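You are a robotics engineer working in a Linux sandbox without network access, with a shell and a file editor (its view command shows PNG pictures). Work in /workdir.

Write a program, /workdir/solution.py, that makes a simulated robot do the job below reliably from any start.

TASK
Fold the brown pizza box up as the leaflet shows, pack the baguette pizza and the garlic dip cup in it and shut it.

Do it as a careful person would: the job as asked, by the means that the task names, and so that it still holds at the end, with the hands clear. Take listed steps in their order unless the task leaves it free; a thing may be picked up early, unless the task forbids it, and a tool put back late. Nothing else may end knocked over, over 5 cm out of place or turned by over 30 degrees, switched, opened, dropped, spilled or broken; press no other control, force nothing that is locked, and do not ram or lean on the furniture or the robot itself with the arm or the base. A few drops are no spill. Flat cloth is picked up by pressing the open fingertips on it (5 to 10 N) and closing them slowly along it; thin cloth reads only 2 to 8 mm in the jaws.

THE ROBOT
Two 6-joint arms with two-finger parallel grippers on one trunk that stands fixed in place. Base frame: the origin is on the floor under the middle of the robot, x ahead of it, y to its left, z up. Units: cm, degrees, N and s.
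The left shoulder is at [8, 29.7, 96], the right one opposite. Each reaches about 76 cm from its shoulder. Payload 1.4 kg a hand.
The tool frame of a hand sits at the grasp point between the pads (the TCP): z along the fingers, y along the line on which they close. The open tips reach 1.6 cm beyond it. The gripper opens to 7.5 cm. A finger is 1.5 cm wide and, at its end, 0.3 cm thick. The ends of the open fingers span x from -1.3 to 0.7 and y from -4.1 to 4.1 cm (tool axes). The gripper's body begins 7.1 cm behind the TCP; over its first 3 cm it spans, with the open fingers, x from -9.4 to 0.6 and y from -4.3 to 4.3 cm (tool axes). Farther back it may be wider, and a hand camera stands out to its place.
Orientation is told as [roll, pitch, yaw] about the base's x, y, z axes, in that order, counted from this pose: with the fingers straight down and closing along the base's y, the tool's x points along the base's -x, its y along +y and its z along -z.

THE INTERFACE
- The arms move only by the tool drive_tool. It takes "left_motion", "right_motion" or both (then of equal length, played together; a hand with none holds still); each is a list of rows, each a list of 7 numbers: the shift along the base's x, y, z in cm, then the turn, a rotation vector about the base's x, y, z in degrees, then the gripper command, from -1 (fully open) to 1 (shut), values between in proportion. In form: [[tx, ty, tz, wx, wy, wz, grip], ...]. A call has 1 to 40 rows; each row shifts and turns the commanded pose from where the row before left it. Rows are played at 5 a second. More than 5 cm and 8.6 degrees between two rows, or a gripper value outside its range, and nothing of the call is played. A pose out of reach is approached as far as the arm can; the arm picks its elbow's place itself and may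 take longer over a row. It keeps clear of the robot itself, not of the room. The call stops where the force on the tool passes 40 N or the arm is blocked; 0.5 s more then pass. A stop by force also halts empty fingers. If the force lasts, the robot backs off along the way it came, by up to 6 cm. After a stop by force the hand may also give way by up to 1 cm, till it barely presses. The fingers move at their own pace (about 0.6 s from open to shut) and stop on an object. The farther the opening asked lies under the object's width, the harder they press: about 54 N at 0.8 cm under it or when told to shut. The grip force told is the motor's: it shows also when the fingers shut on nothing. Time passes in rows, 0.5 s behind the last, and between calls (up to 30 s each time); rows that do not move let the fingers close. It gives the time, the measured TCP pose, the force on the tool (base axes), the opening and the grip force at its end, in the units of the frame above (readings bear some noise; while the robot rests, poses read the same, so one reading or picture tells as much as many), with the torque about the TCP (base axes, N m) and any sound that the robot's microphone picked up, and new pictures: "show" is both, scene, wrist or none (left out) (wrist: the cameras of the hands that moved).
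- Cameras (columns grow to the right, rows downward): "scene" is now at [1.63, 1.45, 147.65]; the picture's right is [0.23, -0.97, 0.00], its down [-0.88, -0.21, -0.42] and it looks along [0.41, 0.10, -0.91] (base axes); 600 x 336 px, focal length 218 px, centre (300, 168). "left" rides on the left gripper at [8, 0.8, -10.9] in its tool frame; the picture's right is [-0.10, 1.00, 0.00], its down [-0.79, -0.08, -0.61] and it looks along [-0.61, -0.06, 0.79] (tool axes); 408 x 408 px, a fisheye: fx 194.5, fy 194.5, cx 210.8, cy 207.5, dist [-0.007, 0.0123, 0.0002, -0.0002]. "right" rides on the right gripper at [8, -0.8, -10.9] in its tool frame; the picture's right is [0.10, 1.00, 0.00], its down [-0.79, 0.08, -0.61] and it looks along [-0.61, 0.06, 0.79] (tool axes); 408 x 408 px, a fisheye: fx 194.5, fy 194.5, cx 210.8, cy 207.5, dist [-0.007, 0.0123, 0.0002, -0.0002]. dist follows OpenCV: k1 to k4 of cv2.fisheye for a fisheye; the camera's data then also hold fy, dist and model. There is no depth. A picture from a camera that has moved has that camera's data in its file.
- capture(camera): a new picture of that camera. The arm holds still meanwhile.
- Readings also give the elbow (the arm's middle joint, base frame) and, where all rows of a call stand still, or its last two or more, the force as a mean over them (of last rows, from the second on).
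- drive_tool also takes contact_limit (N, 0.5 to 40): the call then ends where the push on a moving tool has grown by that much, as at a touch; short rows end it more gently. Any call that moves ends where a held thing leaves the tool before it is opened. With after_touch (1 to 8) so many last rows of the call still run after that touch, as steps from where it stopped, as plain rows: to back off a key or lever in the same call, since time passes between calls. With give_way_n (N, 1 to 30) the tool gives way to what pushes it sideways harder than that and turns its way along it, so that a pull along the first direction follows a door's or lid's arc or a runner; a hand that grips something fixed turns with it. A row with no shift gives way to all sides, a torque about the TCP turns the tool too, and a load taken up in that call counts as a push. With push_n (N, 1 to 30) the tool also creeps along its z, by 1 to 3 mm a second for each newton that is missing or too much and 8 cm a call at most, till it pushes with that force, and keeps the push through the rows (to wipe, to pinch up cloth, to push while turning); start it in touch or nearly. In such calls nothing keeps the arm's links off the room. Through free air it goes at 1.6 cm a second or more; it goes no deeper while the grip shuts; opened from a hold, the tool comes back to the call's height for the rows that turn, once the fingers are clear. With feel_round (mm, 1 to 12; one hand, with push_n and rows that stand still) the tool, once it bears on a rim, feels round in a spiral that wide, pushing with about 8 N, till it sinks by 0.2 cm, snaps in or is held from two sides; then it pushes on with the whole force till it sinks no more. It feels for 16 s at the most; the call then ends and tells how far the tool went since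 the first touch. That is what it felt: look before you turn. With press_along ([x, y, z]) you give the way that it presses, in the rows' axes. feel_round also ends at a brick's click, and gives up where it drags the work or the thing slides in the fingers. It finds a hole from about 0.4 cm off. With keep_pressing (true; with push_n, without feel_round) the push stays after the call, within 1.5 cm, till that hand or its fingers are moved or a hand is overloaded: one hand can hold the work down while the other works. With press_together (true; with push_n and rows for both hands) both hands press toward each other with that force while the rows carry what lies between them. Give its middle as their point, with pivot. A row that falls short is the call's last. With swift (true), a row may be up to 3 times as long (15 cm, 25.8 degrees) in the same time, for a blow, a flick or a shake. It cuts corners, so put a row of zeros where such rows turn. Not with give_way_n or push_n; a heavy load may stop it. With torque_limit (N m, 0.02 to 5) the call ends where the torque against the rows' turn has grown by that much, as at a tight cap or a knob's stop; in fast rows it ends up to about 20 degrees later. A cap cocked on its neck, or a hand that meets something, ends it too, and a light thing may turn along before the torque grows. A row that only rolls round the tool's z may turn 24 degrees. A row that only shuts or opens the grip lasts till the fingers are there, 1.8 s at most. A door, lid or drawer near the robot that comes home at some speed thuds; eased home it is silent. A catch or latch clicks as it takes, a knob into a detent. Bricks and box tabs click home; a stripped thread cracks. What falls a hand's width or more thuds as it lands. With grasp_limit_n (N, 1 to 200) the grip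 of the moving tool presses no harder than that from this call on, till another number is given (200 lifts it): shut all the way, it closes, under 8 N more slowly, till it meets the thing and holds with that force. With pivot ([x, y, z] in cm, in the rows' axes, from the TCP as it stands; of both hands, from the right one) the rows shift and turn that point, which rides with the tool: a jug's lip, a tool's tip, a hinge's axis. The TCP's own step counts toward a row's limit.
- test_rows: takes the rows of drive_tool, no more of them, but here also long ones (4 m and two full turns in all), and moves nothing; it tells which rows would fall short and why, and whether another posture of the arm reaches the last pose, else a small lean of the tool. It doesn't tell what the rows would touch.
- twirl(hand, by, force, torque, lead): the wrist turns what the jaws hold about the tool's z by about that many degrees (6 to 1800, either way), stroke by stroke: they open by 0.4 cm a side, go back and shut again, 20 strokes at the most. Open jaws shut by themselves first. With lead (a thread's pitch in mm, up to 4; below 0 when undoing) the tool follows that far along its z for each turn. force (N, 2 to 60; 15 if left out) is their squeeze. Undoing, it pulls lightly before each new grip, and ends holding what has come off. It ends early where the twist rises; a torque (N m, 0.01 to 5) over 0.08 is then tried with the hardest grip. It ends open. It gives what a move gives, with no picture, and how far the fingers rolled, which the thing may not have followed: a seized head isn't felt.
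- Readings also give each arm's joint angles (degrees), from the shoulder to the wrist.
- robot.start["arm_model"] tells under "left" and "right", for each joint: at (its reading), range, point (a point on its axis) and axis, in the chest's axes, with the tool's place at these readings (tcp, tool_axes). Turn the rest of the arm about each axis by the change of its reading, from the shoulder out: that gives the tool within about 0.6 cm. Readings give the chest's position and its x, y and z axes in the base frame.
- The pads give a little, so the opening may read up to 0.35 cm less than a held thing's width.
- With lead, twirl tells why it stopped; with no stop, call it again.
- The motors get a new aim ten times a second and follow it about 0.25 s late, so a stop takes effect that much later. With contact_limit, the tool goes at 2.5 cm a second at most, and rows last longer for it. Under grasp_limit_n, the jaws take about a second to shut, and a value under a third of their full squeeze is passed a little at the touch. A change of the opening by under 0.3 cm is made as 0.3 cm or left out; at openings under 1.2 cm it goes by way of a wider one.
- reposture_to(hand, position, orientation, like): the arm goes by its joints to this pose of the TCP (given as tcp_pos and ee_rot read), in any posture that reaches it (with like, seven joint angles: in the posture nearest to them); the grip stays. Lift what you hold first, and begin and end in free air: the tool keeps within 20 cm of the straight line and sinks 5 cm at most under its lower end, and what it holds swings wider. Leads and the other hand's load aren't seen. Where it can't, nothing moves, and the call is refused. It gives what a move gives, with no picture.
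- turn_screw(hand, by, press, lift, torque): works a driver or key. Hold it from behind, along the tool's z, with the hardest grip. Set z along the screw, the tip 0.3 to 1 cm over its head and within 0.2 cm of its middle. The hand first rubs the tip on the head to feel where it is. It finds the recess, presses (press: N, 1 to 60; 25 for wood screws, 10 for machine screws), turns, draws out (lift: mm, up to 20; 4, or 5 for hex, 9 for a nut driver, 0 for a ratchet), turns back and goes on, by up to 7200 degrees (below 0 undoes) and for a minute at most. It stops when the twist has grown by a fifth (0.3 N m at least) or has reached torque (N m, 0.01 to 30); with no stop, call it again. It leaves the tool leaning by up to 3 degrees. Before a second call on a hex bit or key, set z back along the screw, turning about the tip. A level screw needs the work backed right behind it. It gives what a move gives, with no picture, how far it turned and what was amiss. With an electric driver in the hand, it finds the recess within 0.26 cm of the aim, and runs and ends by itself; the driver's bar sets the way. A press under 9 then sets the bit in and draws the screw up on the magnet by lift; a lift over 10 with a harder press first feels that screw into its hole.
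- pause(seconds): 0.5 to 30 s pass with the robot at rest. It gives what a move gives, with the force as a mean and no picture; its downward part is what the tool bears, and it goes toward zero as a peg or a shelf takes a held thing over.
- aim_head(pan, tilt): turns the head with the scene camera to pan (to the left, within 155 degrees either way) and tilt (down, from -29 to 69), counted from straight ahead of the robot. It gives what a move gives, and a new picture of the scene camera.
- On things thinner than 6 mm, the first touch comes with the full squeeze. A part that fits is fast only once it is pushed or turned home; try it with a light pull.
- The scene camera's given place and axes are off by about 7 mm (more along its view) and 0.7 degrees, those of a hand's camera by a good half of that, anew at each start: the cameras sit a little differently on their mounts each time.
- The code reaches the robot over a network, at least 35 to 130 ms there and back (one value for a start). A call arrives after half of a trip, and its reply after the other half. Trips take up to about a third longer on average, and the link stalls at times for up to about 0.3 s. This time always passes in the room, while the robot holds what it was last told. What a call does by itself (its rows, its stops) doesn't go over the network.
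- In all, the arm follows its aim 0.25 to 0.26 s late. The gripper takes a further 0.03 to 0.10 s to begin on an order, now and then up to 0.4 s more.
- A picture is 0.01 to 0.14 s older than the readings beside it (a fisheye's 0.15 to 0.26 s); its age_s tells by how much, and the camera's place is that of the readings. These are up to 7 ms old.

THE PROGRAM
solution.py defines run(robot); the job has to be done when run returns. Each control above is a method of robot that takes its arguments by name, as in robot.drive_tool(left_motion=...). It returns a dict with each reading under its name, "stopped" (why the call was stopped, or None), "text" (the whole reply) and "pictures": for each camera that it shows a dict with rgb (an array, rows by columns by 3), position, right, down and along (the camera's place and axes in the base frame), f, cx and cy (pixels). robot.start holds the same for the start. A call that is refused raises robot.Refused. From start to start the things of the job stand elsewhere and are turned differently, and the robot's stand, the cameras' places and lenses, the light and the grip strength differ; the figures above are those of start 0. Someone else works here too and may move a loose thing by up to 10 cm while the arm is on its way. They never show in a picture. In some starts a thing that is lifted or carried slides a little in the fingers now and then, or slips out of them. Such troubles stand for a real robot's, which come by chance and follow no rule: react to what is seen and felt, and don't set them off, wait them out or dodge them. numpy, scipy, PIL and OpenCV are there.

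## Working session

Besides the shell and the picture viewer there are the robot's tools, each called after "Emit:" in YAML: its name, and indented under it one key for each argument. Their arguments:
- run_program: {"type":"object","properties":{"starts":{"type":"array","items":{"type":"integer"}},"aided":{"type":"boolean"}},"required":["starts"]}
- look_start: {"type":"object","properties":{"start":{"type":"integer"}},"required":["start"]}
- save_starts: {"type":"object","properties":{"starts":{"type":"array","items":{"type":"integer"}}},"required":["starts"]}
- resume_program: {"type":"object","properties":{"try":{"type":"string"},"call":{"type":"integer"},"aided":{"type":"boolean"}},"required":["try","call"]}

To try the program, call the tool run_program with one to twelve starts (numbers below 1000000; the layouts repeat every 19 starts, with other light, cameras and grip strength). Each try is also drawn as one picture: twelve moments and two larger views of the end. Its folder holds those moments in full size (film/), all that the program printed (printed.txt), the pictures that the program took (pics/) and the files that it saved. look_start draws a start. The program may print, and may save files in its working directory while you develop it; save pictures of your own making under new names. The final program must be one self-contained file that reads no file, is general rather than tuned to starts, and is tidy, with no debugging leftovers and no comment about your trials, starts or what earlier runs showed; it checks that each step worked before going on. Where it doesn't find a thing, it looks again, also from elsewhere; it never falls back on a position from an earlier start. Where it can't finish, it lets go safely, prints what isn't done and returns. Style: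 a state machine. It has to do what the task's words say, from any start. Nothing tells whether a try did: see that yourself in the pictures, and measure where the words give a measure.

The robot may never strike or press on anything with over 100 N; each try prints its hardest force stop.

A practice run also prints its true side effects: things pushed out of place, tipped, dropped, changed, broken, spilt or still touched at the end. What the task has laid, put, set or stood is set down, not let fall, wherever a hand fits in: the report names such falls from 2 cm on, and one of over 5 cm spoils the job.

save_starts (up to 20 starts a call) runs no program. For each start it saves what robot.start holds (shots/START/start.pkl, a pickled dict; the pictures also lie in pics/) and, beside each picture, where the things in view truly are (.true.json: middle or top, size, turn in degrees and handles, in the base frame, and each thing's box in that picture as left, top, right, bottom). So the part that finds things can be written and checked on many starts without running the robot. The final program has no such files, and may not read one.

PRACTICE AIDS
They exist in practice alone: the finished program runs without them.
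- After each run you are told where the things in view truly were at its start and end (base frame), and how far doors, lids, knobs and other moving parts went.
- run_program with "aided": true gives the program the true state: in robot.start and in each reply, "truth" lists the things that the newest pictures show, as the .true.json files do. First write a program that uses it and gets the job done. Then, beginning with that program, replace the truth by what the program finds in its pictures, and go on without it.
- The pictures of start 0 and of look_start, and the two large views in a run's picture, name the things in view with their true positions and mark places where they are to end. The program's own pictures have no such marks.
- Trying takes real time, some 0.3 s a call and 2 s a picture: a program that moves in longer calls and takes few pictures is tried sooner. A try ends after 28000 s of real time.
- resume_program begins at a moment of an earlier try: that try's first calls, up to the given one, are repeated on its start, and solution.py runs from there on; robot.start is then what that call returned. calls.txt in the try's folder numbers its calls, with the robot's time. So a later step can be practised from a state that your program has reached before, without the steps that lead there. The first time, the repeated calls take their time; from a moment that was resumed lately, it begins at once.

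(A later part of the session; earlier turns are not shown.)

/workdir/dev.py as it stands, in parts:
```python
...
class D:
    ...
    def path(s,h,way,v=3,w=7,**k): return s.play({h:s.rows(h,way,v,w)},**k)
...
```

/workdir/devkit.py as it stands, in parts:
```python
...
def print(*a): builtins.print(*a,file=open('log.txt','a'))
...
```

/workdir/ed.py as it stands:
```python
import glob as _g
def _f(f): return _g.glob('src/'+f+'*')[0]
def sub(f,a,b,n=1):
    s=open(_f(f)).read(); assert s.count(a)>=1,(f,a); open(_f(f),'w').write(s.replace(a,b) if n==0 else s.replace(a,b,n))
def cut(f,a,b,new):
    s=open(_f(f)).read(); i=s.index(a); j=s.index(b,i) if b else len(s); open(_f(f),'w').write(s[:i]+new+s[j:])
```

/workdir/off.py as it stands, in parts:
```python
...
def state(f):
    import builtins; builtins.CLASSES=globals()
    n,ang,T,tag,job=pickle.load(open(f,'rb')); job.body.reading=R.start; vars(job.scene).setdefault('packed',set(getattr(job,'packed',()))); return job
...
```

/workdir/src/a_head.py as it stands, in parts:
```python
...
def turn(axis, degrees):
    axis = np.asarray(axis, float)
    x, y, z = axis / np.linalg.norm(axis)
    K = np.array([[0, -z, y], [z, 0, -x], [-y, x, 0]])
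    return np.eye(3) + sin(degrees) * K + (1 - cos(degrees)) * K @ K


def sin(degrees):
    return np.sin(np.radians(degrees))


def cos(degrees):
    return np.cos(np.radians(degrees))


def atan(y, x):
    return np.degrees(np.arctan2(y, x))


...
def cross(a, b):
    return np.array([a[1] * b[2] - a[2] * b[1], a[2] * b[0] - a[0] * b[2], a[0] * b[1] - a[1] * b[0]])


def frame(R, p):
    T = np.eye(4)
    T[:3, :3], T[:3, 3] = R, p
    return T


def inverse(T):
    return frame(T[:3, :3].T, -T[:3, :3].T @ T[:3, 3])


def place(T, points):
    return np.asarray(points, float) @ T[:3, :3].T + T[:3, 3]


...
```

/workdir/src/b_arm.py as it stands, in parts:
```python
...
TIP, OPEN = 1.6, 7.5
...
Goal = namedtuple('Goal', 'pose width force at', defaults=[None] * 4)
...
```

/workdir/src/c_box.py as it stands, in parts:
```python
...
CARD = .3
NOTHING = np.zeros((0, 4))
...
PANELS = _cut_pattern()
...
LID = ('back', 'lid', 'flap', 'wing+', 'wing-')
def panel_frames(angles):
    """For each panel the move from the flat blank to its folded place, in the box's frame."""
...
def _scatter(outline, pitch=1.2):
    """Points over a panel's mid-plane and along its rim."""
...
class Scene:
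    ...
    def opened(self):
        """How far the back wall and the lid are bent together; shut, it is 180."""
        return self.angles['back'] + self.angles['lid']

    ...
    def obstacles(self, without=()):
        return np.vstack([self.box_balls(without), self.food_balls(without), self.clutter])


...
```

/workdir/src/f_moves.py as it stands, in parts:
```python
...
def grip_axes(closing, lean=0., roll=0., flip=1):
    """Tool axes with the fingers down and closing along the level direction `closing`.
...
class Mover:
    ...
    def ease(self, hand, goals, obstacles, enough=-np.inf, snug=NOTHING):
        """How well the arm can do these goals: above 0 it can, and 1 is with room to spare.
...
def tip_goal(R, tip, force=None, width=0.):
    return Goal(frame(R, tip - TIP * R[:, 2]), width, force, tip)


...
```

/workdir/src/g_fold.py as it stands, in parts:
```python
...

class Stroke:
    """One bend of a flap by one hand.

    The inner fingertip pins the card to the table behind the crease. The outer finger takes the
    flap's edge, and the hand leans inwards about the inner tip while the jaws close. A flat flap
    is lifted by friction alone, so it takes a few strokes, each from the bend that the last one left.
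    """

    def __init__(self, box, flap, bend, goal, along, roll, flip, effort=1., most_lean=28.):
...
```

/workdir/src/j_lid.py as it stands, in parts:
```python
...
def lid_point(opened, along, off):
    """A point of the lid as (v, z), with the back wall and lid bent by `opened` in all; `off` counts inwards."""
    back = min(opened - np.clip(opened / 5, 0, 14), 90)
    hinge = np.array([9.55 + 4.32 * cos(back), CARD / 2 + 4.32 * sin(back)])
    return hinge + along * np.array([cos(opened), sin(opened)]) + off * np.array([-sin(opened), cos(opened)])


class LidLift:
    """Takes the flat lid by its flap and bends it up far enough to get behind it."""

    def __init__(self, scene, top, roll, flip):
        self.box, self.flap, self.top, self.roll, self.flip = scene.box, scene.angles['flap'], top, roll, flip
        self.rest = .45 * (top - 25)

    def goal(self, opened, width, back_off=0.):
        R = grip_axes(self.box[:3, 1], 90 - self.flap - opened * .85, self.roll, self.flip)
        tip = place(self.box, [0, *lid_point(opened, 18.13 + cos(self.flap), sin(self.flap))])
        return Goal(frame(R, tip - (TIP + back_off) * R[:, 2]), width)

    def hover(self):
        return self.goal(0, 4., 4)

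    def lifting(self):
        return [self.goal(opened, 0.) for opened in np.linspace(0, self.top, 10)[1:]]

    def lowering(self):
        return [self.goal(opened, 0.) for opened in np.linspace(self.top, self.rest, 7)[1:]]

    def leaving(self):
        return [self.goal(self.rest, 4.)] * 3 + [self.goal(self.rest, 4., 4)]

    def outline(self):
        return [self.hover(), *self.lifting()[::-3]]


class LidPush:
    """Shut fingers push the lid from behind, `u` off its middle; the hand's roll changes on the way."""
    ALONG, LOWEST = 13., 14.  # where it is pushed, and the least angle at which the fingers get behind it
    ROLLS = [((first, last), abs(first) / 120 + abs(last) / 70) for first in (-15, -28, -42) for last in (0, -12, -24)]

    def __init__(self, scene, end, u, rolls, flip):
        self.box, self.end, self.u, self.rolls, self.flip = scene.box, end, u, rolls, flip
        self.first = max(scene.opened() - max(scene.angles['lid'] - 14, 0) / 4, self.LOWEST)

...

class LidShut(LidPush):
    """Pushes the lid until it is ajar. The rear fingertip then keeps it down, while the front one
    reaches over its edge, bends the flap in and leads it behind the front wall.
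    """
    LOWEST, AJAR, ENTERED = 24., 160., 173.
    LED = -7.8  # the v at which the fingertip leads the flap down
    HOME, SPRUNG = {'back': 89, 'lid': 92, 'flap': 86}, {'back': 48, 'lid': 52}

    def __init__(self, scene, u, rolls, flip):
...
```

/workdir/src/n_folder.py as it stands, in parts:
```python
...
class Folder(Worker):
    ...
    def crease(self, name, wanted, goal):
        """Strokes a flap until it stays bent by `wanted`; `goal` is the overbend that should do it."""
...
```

```bash
cd /workdir && python3 - <<'E'
from ed import *
cut('j_','class LidLift:','class LidPush:','''class FlapGrip:
    """The jaws round the lid's flap, with the fingertips 1 cm from its crease."""
    SLOT, FLATTEST = 2.2, 55.  # the loose opening, and the most that the hand can lean over the table

    def __init__(self, scene, end, roll, flip):
        self.box, self.opened, self.flap = scene.box, scene.opened(), scene.angles['flap']
        self.end, self.roll, self.flip = end, roll, flip

    def axes(self, opened, bend):
        return grip_axes(self.box[:3, 1], min(90 - bend - opened, self.FLATTEST), self.roll, self.flip)

    def goal(self, opened, bend, width=0., back_off=0.):
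        R, tip = self.axes(opened, bend), place(self.box, [0, *lid_point(opened, 18.13 + cos(bend), sin(bend))])
        return tip_goal(R, tip - back_off * R[:, 2], width=width)


class LidLift(FlapGrip):
    """Gets a fingertip under the flat lid's flap, pinches it and bends the lid up far enough to get behind it."""
    TAKEN = 8.  # the lid's angle at the pinch

    def scoop(self, under, lift=0., press=0.):
        """The lower fingertip on the table, `under` the flap's edge."""
        R, (v, _) = self.axes(0, 0), lid_point(self.opened, 18.13 + 3.35 * cos(self.flap) - under, 0)
        lower = place(self.box, [0, v, .3 + lift])
        return Goal(frame(R, lower - self.flip * R[:, 1] * self.SLOT / 2 - TIP * R[:, 2]), self.SLOT, -press * Z, lower)

    def hover(self):
        return self.scoop(-2, 6)

    def taking(self):
        return [self.scoop(-1.4, .8), self.scoop(-1.4, press=2), self.scoop(1.1, press=2),
                self.goal(max(self.TAKEN, self.opened), self.flap, self.SLOT)]

    def rest(self):
        return .45 * (self.end - 25)

    def lifting(self):
        return [self.goal(opened, self.flap) for opened in np.linspace(self.TAKEN, self.end, 10)[1:]]

    def lowering(self):
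        return [self.goal(opened, self.flap) for opened in np.linspace(self.end, self.rest(), 7)[1:]]

    def leaving(self):
        return [self.goal(self.rest(), self.flap, 4.)] * 3 + [self.goal(self.rest(), self.flap, 4., 4)]

    def outline(self):
        return [self.hover(), self.taking()[2], *self.lifting()[::-4]]


''')
s=open('src/j_lid.py').read()
a=s.index('class LidShut(LidPush):')
new='''class FlapTurn(FlapGrip):
    """Pinches the raised lid's flap and turns it in."""

    def hover(self):
        return self.goal(self.opened, self.flap, 5., 6)

    def taking(self):
        return [self.goal(self.opened, self.flap, 5.)]

    def turning(self):
        return [self.goal(self.opened, bend) for bend in np.linspace(self.flap, self.end, 9)]

    def leaving(self):
        rest = max(sprung_from(self.end), self.flap)
        back = [self.goal(self.opened, bend) for bend in np.linspace(self.end, rest, 5)[1:]]
        return back + [self.goal(self.opened, rest, 5.)] * 3 + [self.goal(self.opened, rest, 5., 6)]

    def outline(self):
        return [self.hover(), *self.turning()[::4]]


class WingGrip:
    """The jaws come over the raised lid's upper end and along a wing's crease, so that the wrist rolls about it.

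    The wrist has the room for that only if the lid stands steeper than it rests; so a finger first lifts it to `raised`.
    A place across the lid is counted from the crease, outwards and to the inside of the lid.
    """
    CORNER = 15.98  # how far the wing's outer edge reaches up the lid
    # For each wing, the point of the fingers' edge that goes to the corner, and that edge's angle to the tool's z
    LEADING = {1: (np.array([.6, 0, TIP - 2]), 0), -1: (np.array([-1.94, 0, TIP - 1.49]), 42)}

    def __init__(self, scene, wing, end, raised, slant):
        self.box, self.opened, self.bend = scene.box, scene.opened(), scene.angles[wing]
        self.side, self.end, self.raised, self.slant = 1 if wing[-1] == '+' else -1, end, raised, slant

    def goal(self, opened, spot, turned, width, slant, back_off=0.):
        """The jaws' leading edge at `spot`, with their plane `turned` like a wing that is bent by that much."""
        edge, tilt = self.LEADING[self.side]
        ray = np.array([self.side * cos(turned), 0, sin(turned)])
        z, x = -cos(tilt + slant) * Y - sin(tilt + slant) * ray, -self.side * (cos(tilt + slant) * ray - sin(tilt + slant) * Y)
        R = turn(X, self.raised) @ np.array([x, cross(z, x), z]).T
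        at = [self.side * (8.58 + spot[0]), *lid_point(opened, self.CORNER + back_off, spot[1])]
        return Goal(self.box @ frame(R, at - R @ edge), width)

    def arc(self, first, last):
        return [self.carrying(opened) for opened in np.linspace(first, last, 7)]

    def hover(self):
        return self.around(8)

    def taking(self):
        return [self.around(), *self.arc(self.opened, self.raised)]

    def outline(self):
        return [self.hover(), self.around(), *self.bending()[::4]]


class WingTurn(WingGrip):
    """Takes a wing in the slot between the jaws and rolls it in as far as the inner finger has room."""
    MOST, SLOT, LOOSE = 108., .5, 2.6

    def at(self, opened, bend, width, back_off=0.):
        slant = np.interp(bend, [40, 95], [self.slant, 5])
        return self.goal(opened, 1.1 * np.array([cos(bend), sin(bend)]), bend, width, slant, back_off)

    def around(self, back_off=0.):
        return self.at(self.opened, self.bend, 5.5, back_off)

    def carrying(self, opened):
        return self.at(opened, self.bend, self.LOOSE)

    def bending(self):
        return [self.at(self.raised, bend, self.SLOT) for bend in np.linspace(self.bend, self.end, 9)]

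    def leaving(self):
        rest = sprung_from(self.end)
        back = [self.at(self.raised, bend, self.SLOT) for bend in np.linspace(self.end, rest - 10, 5)[1:]]
        lowering = [self.at(opened, rest - 10, self.LOOSE) for opened in np.linspace(self.raised, self.opened, 7)]
        return back + lowering + [self.at(self.opened, rest - 10, 5.5, back_off) for back_off in (0, 0, 0, 8)]


class WingSqueeze(WingGrip):
    """One finger goes behind the lid and the other over a half-bent wing's edge; the jaws then press the wing over."""
    BEHIND = np.array([-3., -CARD / 2])

    def across(self, bend):
        """How the jaws are turned, and their width, while they hold the wing at this bend."""
        chord = 3.35 * np.array([cos(bend), sin(bend)]) + [0, CARD / 2] - self.BEHIND
        lean = max(atan(*chord) - np.degrees(np.arcsin(min(.9 / np.linalg.norm(chord), 1))), 0)
        return -lean, chord @ [sin(lean), cos(lean)]

    def at(self, opened, bend, width, clear=0., back_off=0.):
        turned = self.across(bend)[0]
        spot = self.BEHIND + (width / 2 - clear) * np.array([-sin(turned), cos(turned)])
        return self.goal(opened, spot, turned, width, self.slant, back_off)

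    def around(self, back_off=0.):
        return self.at(self.opened, self.bend, OPEN, .6, back_off)

    def carrying(self, opened):
        return self.at(opened, self.bend, OPEN)

    def bending(self):
        goals = [self.at(self.raised, bend, self.across(bend)[1]) for bend in np.linspace(self.bend, self.end, 9)]
        return [goal._replace(width=goal.width - .3) for goal in goals]

    def leaving(self):
        rest = max(sprung_from(self.end), self.bend)
        back = [self.at(self.raised, bend, self.across(bend)[1] + .5) for bend in np.linspace(self.end, rest, 5)[1:]]
        lowering = [self.at(opened, rest, OPEN) for opened in np.linspace(self.raised, self.opened, 7)]
        return back + lowering + [self.at(self.opened, rest, OPEN, .6, back_off) for back_off in (0, 8)]


'''
open('src/j_lid.py','w').write(s[:a]+new+s[a:])
sub('g_','class Stroke:','''def sprung_from(bend):
    """The angle to which a crease springs back from this bend."""
    return .58 * (bend - 10)


class Stroke:''')
E
cat > /tmp/clear.py <<'E'
import sys; sys.path.insert(0,'/workdir'); sys.path.insert(0,'/tmp')
from off import *
import re
def at_state(d,tag):
    n=[re.search(r'#(\d+)',l)[1] for l in open(d+'/log.txt') if l.startswith('=== '+tag)][0]
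    return state(f'{d}/state_{n}.pkl')
DENSE={n:_scatter(PANELS[n].outline,.15) for n in LID[1:]}
def finger_gap(P,width,s):
    """signed distance-ish of tool-frame points to finger s"""
    up=TIP-P[:,2]; y=s*P[:,1]-width/2
    return np.max([-up,up-7,P[:,0]-.6,(-.6-.9*up-P[:,0])*cos(42),-y,(y-.3-.28*up)*cos(15.6)],0)-CARD/2
def gaps(sc,goal,opened,**ang):
    back=min(opened-np.clip(opened/5,0,14),90); fr=panel_frames({**sc.angles,'back':back,'lid':opened-back,**ang}); out=[]
    for s in (1,-1):
        g={n:finger_gap(place(inverse(goal.pose)@sc.box@fr[n],DENSE[n]),goal.width,s).min() for n in DENSE}
        out.append(' '.join(f'{n[:5]}={v:.2f}' for n,v in g.items() if v<1.2))
    return f'w{goal.width:.1f} y+[{out[0]}] y-[{out[1]}]'
if __name__=='__main__':
    job=at_state('runs/088_start89','pack'); sc=job.scene; sc.angles.update({'wing+':0,'wing-':0,'flap':12,'back':32,'lid':8})
    for wing,raised in (('wing+',78),('wing-',62)):
        sc.angles[wing]=0
        m=WingTurn(sc,wing,108,raised,-18); print(wing,'TURN')
        for b in (8,4,2,0): print(' around',b,gaps(sc,m.around(b),40))
        for o in (40,55,raised): print(' carry',o,gaps(sc,m.carrying(o),o))
        for b in (0,30,60,90,108): print(' bend',b,gaps(sc,m.at(raised,b,.5),raised,**{wing:b}))
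        for o in (raised,55,40): print(' lower',o,gaps(sc,m.at(o,47,m.LOOSE),o,**{wing:57}))
        for b in (0,2,4,8): print(' out',b,gaps(sc,m.at(40,47,5.5,b),40,**{wing:57}))
        sc.angles[wing]=57
        for slant in (0,-12):
            m=WingSqueeze(sc,wing,152,raised,slant); print(wing,'SQUEEZE',slant)
            for b in (8,4,2,0): print(' around',b,gaps(sc,m.around(b),40))
            for o in (40,55,raised): print(' carry',o,gaps(sc,m.carrying(o),o))
            for b in (57,90,120,152): print(' bend',b,f'{m.across(b)[0]:.0f}',gaps(sc,m.at(raised,b,m.across(b)[1]),raised,**{wing:b}))
            for b in (0,2,4,8): print(' out',b,gaps(sc,m.at(40,82,OPEN,.6,b),40,**{wing:85}))
        sc.angles[wing]=85
E
python3 /tmp/clear.py
```

```text
Traceback (most recent call last):
  File "/tmp/clear.py", line 7, in <module>
    DENSE={n:_scatter(PANELS[n].outline,.15) for n in LID[1:]}
             ^^^^^^^^
NameError: name '_scatter' is not defined
```

```bash
cd /workdir && sed -i 's/^DENSE={n:_scatter/import off\nDENSE={n:off._scatter/' /tmp/clear.py && python3 /tmp/clear.py
```

```text
wing+ TURN
 around 8 w5.5 y+[] y-[]
 around 4 w5.5 y+[] y-[wing+=0.55]
 around 2 w5.5 y+[] y-[wing+=0.54]
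 around 0 w5.5 y+[flap=1.00] y-[wing+=0.51]
 carry 40 w2.6 y+[lid=0.37 flap=0.97 wing+=0.39] y-[lid=0.99 wing+=-0.24]
 carry 55 w2.6 y+[lid=0.31 flap=0.88 wing+=0.62] y-[lid=1.00 wing+=0.21]
 carry 78 w2.6 y+[lid=1.15 flap=1.15 wing+=1.15] y-[lid=1.15 flap=0.85 wing+=1.15]
 bend 0 w0.5 y+[lid=0.23 flap=0.83 wing+=0.10] y-[lid=0.23 flap=0.83 wing+=0.10]
 bend 30 w0.5 y+[lid=0.23 flap=0.66 wing+=0.10] y-[lid=0.23 flap=0.36 wing+=0.10]
 bend 60 w0.5 y+[lid=0.57 flap=0.81 wing+=0.10] y-[lid=0.57 flap=0.32 wing+=0.10]
 bend 90 w0.5 y+[lid=0.81 flap=0.96 wing+=0.10] y-[lid=0.81 flap=0.53 wing+=0.10]
 bend 108 w0.5 y+[lid=0.59 flap=0.84 wing+=0.10] y-[lid=0.40 flap=-0.07 wing+=0.10]
 lower 78 w2.6 y+[lid=1.15 wing+=1.15] y-[lid=0.75 flap=0.21 wing+=0.57]
 lower 55 w2.6 y+[lid=0.98 wing+=0.87] y-[lid=0.84 wing+=0.16]
 lower 40 w2.6 y+[lid=1.05 wing+=0.79] y-[lid=0.35 wing+=-0.13]
 out 0 w5.5 y+[] y-[lid=0.71 wing+=0.85]
 out 2 w5.5 y+[] y-[lid=0.71 wing+=0.85]
 out 4 w5.5 y+[] y-[lid=0.72 flap=1.11 wing+=0.88]
 out 8 w5.5 y+[] y-[flap=0.70]
wing+ SQUEEZE 0
 around 8 w7.5 y+[] y-[]
 around 4 w7.5 y+[flap=0.32] y-[wing+=0.50]
 around 2 w7.5 y+[lid=0.50 flap=-0.54] y-[wing+=0.09]
 around 0 w7.5 y+[lid=-0.39 flap=-1.01] y-[wing+=0.10]
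 carry 40 w7.5 y+[lid=-0.60 flap=-0.97] y-[wing+=0.41]
 carry 55 w7.5 y+[lid=-0.49 flap=-0.87] y-[wing+=0.89]
 carry 78 w7.5 y+[lid=-0.04 flap=-0.02] y-[]
 bend 57 -48 w5.7 y+[lid=-0.04 flap=-0.02] y-[wing+=-0.05]
 bend 90 -28 w4.6 y+[lid=-0.03 flap=-0.03] y-[wing+=-0.02]
 bend 120 -7 w3.3 y+[lid=-0.01 flap=-0.01 wing+=0.39] y-[wing+=-0.00]
 bend 152 0 w1.9 y+[lid=-0.00 flap=-0.00 wing+=-0.00] y-[flap=0.88 wing+=0.00]
 out 0 w7.5 y+[lid=-0.26 flap=-0.99] y-[wing+=0.30]
 out 2 w7.5 y+[lid=0.67 flap=-0.42] y-[wing+=0.28]
 out 4 w7.5 y+[flap=0.48] y-[wing+=0.47]
 out 8 w7.5 y+[] y-[]
wing+ SQUEEZE -12
 around 8 w7.5 y+[] y-[]
 around 4 w7.5 y+[flap=0.29] y-[wing+=0.79]
 around 2 w7.5 y+[lid=0.61 flap=-0.74] y-[wing+=0.24]
 around 0 w7.5 y+[lid=-0.42 flap=-0.98] y-[wing+=0.24]
 carry 40 w7.5 y+[lid=-0.58 flap=-0.93] y-[wing+=0.60]
 carry 55 w7.5 y+[lid=-0.60 flap=-1.06] y-[wing+=0.89]
 carry 78 w7.5 y+[lid=-0.27 flap=-0.27] y-[]
 bend 57 -48 w5.7 y+[lid=-0.27 flap=-0.27] y-[wing+=-0.05]
 bend 90 -28 w4.6 y+[lid=-0.16 flap=-0.18] y-[wing+=-0.02]
 bend 120 -7 w3.3 y+[lid=-0.06 flap=-0.06 wing+=0.39] y-[wing+=-0.00]
 bend 152 0 w1.9 y+[lid=0.00 flap=-0.00 wing+=-0.00] y-[flap=0.88 wing+=-0.00]
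 out 0 w7.5 y+[lid=-0.26 flap=-0.95] y-[wing+=0.49]
 out 2 w7.5 y+[lid=0.77 flap=-0.53] y-[wing+=0.51]
 out 4 w7.5 y+[flap=0.46] y-[wing+=0.63]
 out 8 w7.5 y+[] y-[]
wing- TURN
 around 8 w5.5 y+[] y-[]
 around 4 w5.5 y+[] y-[wing-=1.05]
 around 2 w5.5 y+[] y-[wing-=1.04]
 around 0 w5.5 y+[] y-[wing-=1.03]
 carry 40 w2.6 y+[lid=0.34 flap=0.88 wing-=0.64] y-[lid=1.01 wing-=0.08]
 carry 55 w2.6 y+[lid=0.89 flap=0.89 wing-=0.99] y-[lid=1.08 flap=1.12 wing-=0.75]
 carry 62 w2.6 y+[lid=1.15 flap=1.15 wing-=1.15] y-[lid=1.15 flap=0.85 wing-=1.15]
 bend 0 w0.5 y+[lid=0.23 flap=0.83 wing-=0.10] y-[lid=0.23 flap=0.83 wing-=0.10]
 bend 30 w0.5 y+[lid=0.23 flap=0.67 wing-=0.10] y-[lid=0.23 flap=0.31 wing-=0.10]
 bend 60 w0.5 y+[lid=0.57 flap=0.82 wing-=0.10] y-[lid=0.57 flap=0.28 wing-=0.10]
 bend 90 w0.5 y+[lid=0.83 flap=0.96 wing-=0.10] y-[lid=0.83 flap=0.53 wing-=0.10]
 bend 108 w0.5 y+[lid=0.62 flap=0.83 wing-=0.10] y-[lid=0.43 flap=-0.02 wing-=0.10]
 lower 62 w2.6 y+[lid=1.15 wing-=1.15] y-[lid=0.78 flap=0.15 wing-=0.57]
 lower 55 w2.6 y+[lid=0.98 wing-=1.04] y-[lid=0.95 flap=0.63 wing-=0.39]
 lower 40 w2.6 y+[lid=0.97 wing-=0.88] y-[lid=0.89 wing-=0.04]
 out 0 w5.5 y+[] y-[wing-=1.08]
 out 2 w5.5 y+[] y-[wing-=1.10]
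 out 4 w5.5 y+[] y-[wing-=1.08]
 out 8 w5.5 y+[] y-[]
wing- SQUEEZE 0
 around 8 w7.5 y+[] y-[]
 around 4 w7.5 y+[lid=0.84 flap=0.44] y-[wing-=0.80]
 around 2 w7.5 y+[lid=0.34 flap=-0.10] y-[wing-=0.39]
 around 0 w7.5 y+[lid=-0.19 flap=-0.60] y-[wing-=0.40]
 carry 40 w7.5 y+[lid=-0.47 flap=-0.86] y-[wing-=0.87]
 carry 55 w7.5 y+[lid=-0.18 flap=-0.20] y-[]
 carry 62 w7.5 y+[lid=-0.04 flap=-0.02] y-[]
 bend 57 -48 w5.7 y+[lid=-0.04 flap=-0.02] y-[wing-=-0.05]
 bend 90 -28 w4.6 y+[lid=-0.03 flap=-0.03] y-[wing-=-0.02]
 bend 120 -7 w3.3 y+[lid=-0.01 flap=-0.01 wing-=0.39] y-[wing-=-0.00]
 bend 152 0 w1.9 y+[lid=0.00 flap=0.00 wing-=0.00] y-[flap=0.88 wing-=-0.00]
 out 0 w7.5 y+[lid=-0.11 flap=-0.50] y-[wing-=0.86]
 out 2 w7.5 y+[lid=0.43 flap=0.04] y-[wing-=0.84]
 out 4 w7.5 y+[lid=1.02 flap=0.58] y-[wing-=0.85]
 out 8 w7.5 y+[] y-[]
wing- SQUEEZE -12
 around 8 w7.5 y+[] y-[]
 around 4 w7.5 y+[lid=1.11 flap=0.34] y-[wing-=1.14]
 around 2 w7.5 y+[lid=0.38 flap=-0.39] y-[wing-=0.46]
 around 0 w7.5 y+[lid=-0.36 flap=-1.05] y-[wing-=0.47]
 carry 40 w7.5 y+[lid=-0.60 flap=-1.07] y-[wing-=0.94]
 carry 55 w7.5 y+[lid=-0.37 flap=-0.56] y-[]
 carry 62 w7.5 y+[lid=-0.25 flap=-0.27] y-[]
 bend 57 -48 w5.7 y+[lid=-0.25 flap=-0.27] y-[wing-=-0.05]
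 bend 90 -28 w4.6 y+[lid=-0.19 flap=-0.18] y-[wing-=-0.02]
 bend 120 -7 w3.3 y+[lid=-0.07 flap=-0.06 wing-=0.39] y-[wing-=-0.00]
 bend 152 0 w1.9 y+[lid=0.00 flap=0.00 wing-=0.00] y-[flap=0.88 wing-=-0.00]
 out 0 w7.5 y+[lid=-0.21 flap=-0.91] y-[wing-=0.95]
 out 2 w7.5 y+[lid=0.48 flap=-0.21] y-[wing-=0.96]
 out 4 w7.5 y+[lid=1.19 flap=0.50] y-[]
 out 8 w7.5 y+[] y-[]
```

```bash
cd /workdir && cat > /tmp/reach3.py <<'E'
import sys; sys.path.insert(0,'/tmp')
from clear import *
job=at_state('runs/088_start89','pack'); sc=job.scene; sc.clutter=NOTHING; sc.food={}
sc.angles.update({'wing+':0,'wing-':0,'flap':12,'back':32,'lid':8})
A=(40,50,60,70,80,90)
for x,y,yaw in ((40,15,2),(44,16,2),(39,20,12)):
    sc.box=frame(turn(Z,yaw),[x,y,74]); obst=sc.obstacles(LID); print('BOX',x,y,yaw,'   (columns: raised 40..90; groups: turned)')
    for wing in ('wing+','wing-'):
        for slant in (-18,-8,5):
            row=[]
            for turned in (-48,0,30,57,85,108):
                e=lambda a: min(job.mover.ease('left',[WingTurn(sc,wing,108,a,slant).goal(a,(0,0),turned,2.,slant)],obst),1)*10
                row.append(f'{turned}:'+''.join('.' if e(a)<=0 else str(min(int(e(a)),9)) for a in A))
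            print(' ',wing,f'{slant:3d}','  '.join(row))
E
python3 /tmp/reach3.py
```

```text
BOX 40 15 2    (columns: raised 40..90; groups: turned)
  wing+ -18 -48:999999  0:999999  30:699999  57:.49999  85:..0899  108:....35
  wing+  -8 -48:089999  0:.79999  30:.59999  57:.18999  85:..5999  108:....88
  wing+   5 -48:....10  0:......  30:......  57:..242.  85:.59996  108:...699
  wing- -18 -48:079999  0:.99999  30:999999  57:999999  85:999997  108:99991.
  wing-  -8 -48:.34999  0:..9449  30:999999  57:999999  85:999990  108:9998..
  wing-   5 -48:..2499  0:...219  30:499999  57:999999  85:99994.  108:9991..
BOX 44 16 2    (columns: raised 40..90; groups: turned)
  wing+ -18 -48:799999  0:999999  30:.99999  57:..6999  85:...045  108:......
  wing+  -8 -48:..2663  0:..1663  30:..0563  57:...453  85:...243  108:....22
  wing+   5 -48:......  0:......  30:......  57:......  85:..132.  108:...596
  wing- -18 -48:.99999  0:499999  30:999999  57:999999  85:999999  108:99993.
  wing-  -8 -48:.89999  0:.69999  30:999999  57:999999  85:999995  108:9999..
  wing-   5 -48:..9999  0:..4999  30:999999  57:999999  85:99998.  108:9993..
BOX 39 20 12    (columns: raised 40..90; groups: turned)
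  wing+ -18 -48:999999  0:999999  30:999999  57:.79999  85:..4999  108:....49
  wing+  -8 -48:799999  0:499999  30:199999  57:.69999  85:.19999  108:...099
  wing+   5 -48:..2676  0:...230  30:..3541  57:.47985  85:.89999  108:...699
  wing- -18 -48:...999  0:.96..9  30:385999  57:999999  85:999993  108:9999..
  wing-  -8 -48:...599  0:.....0  30:...899  57:999999  85:99999.  108:9997..
  wing-   5 -48:....39  0:......  30:...899  57:999999  85:99990.  108:999...
```

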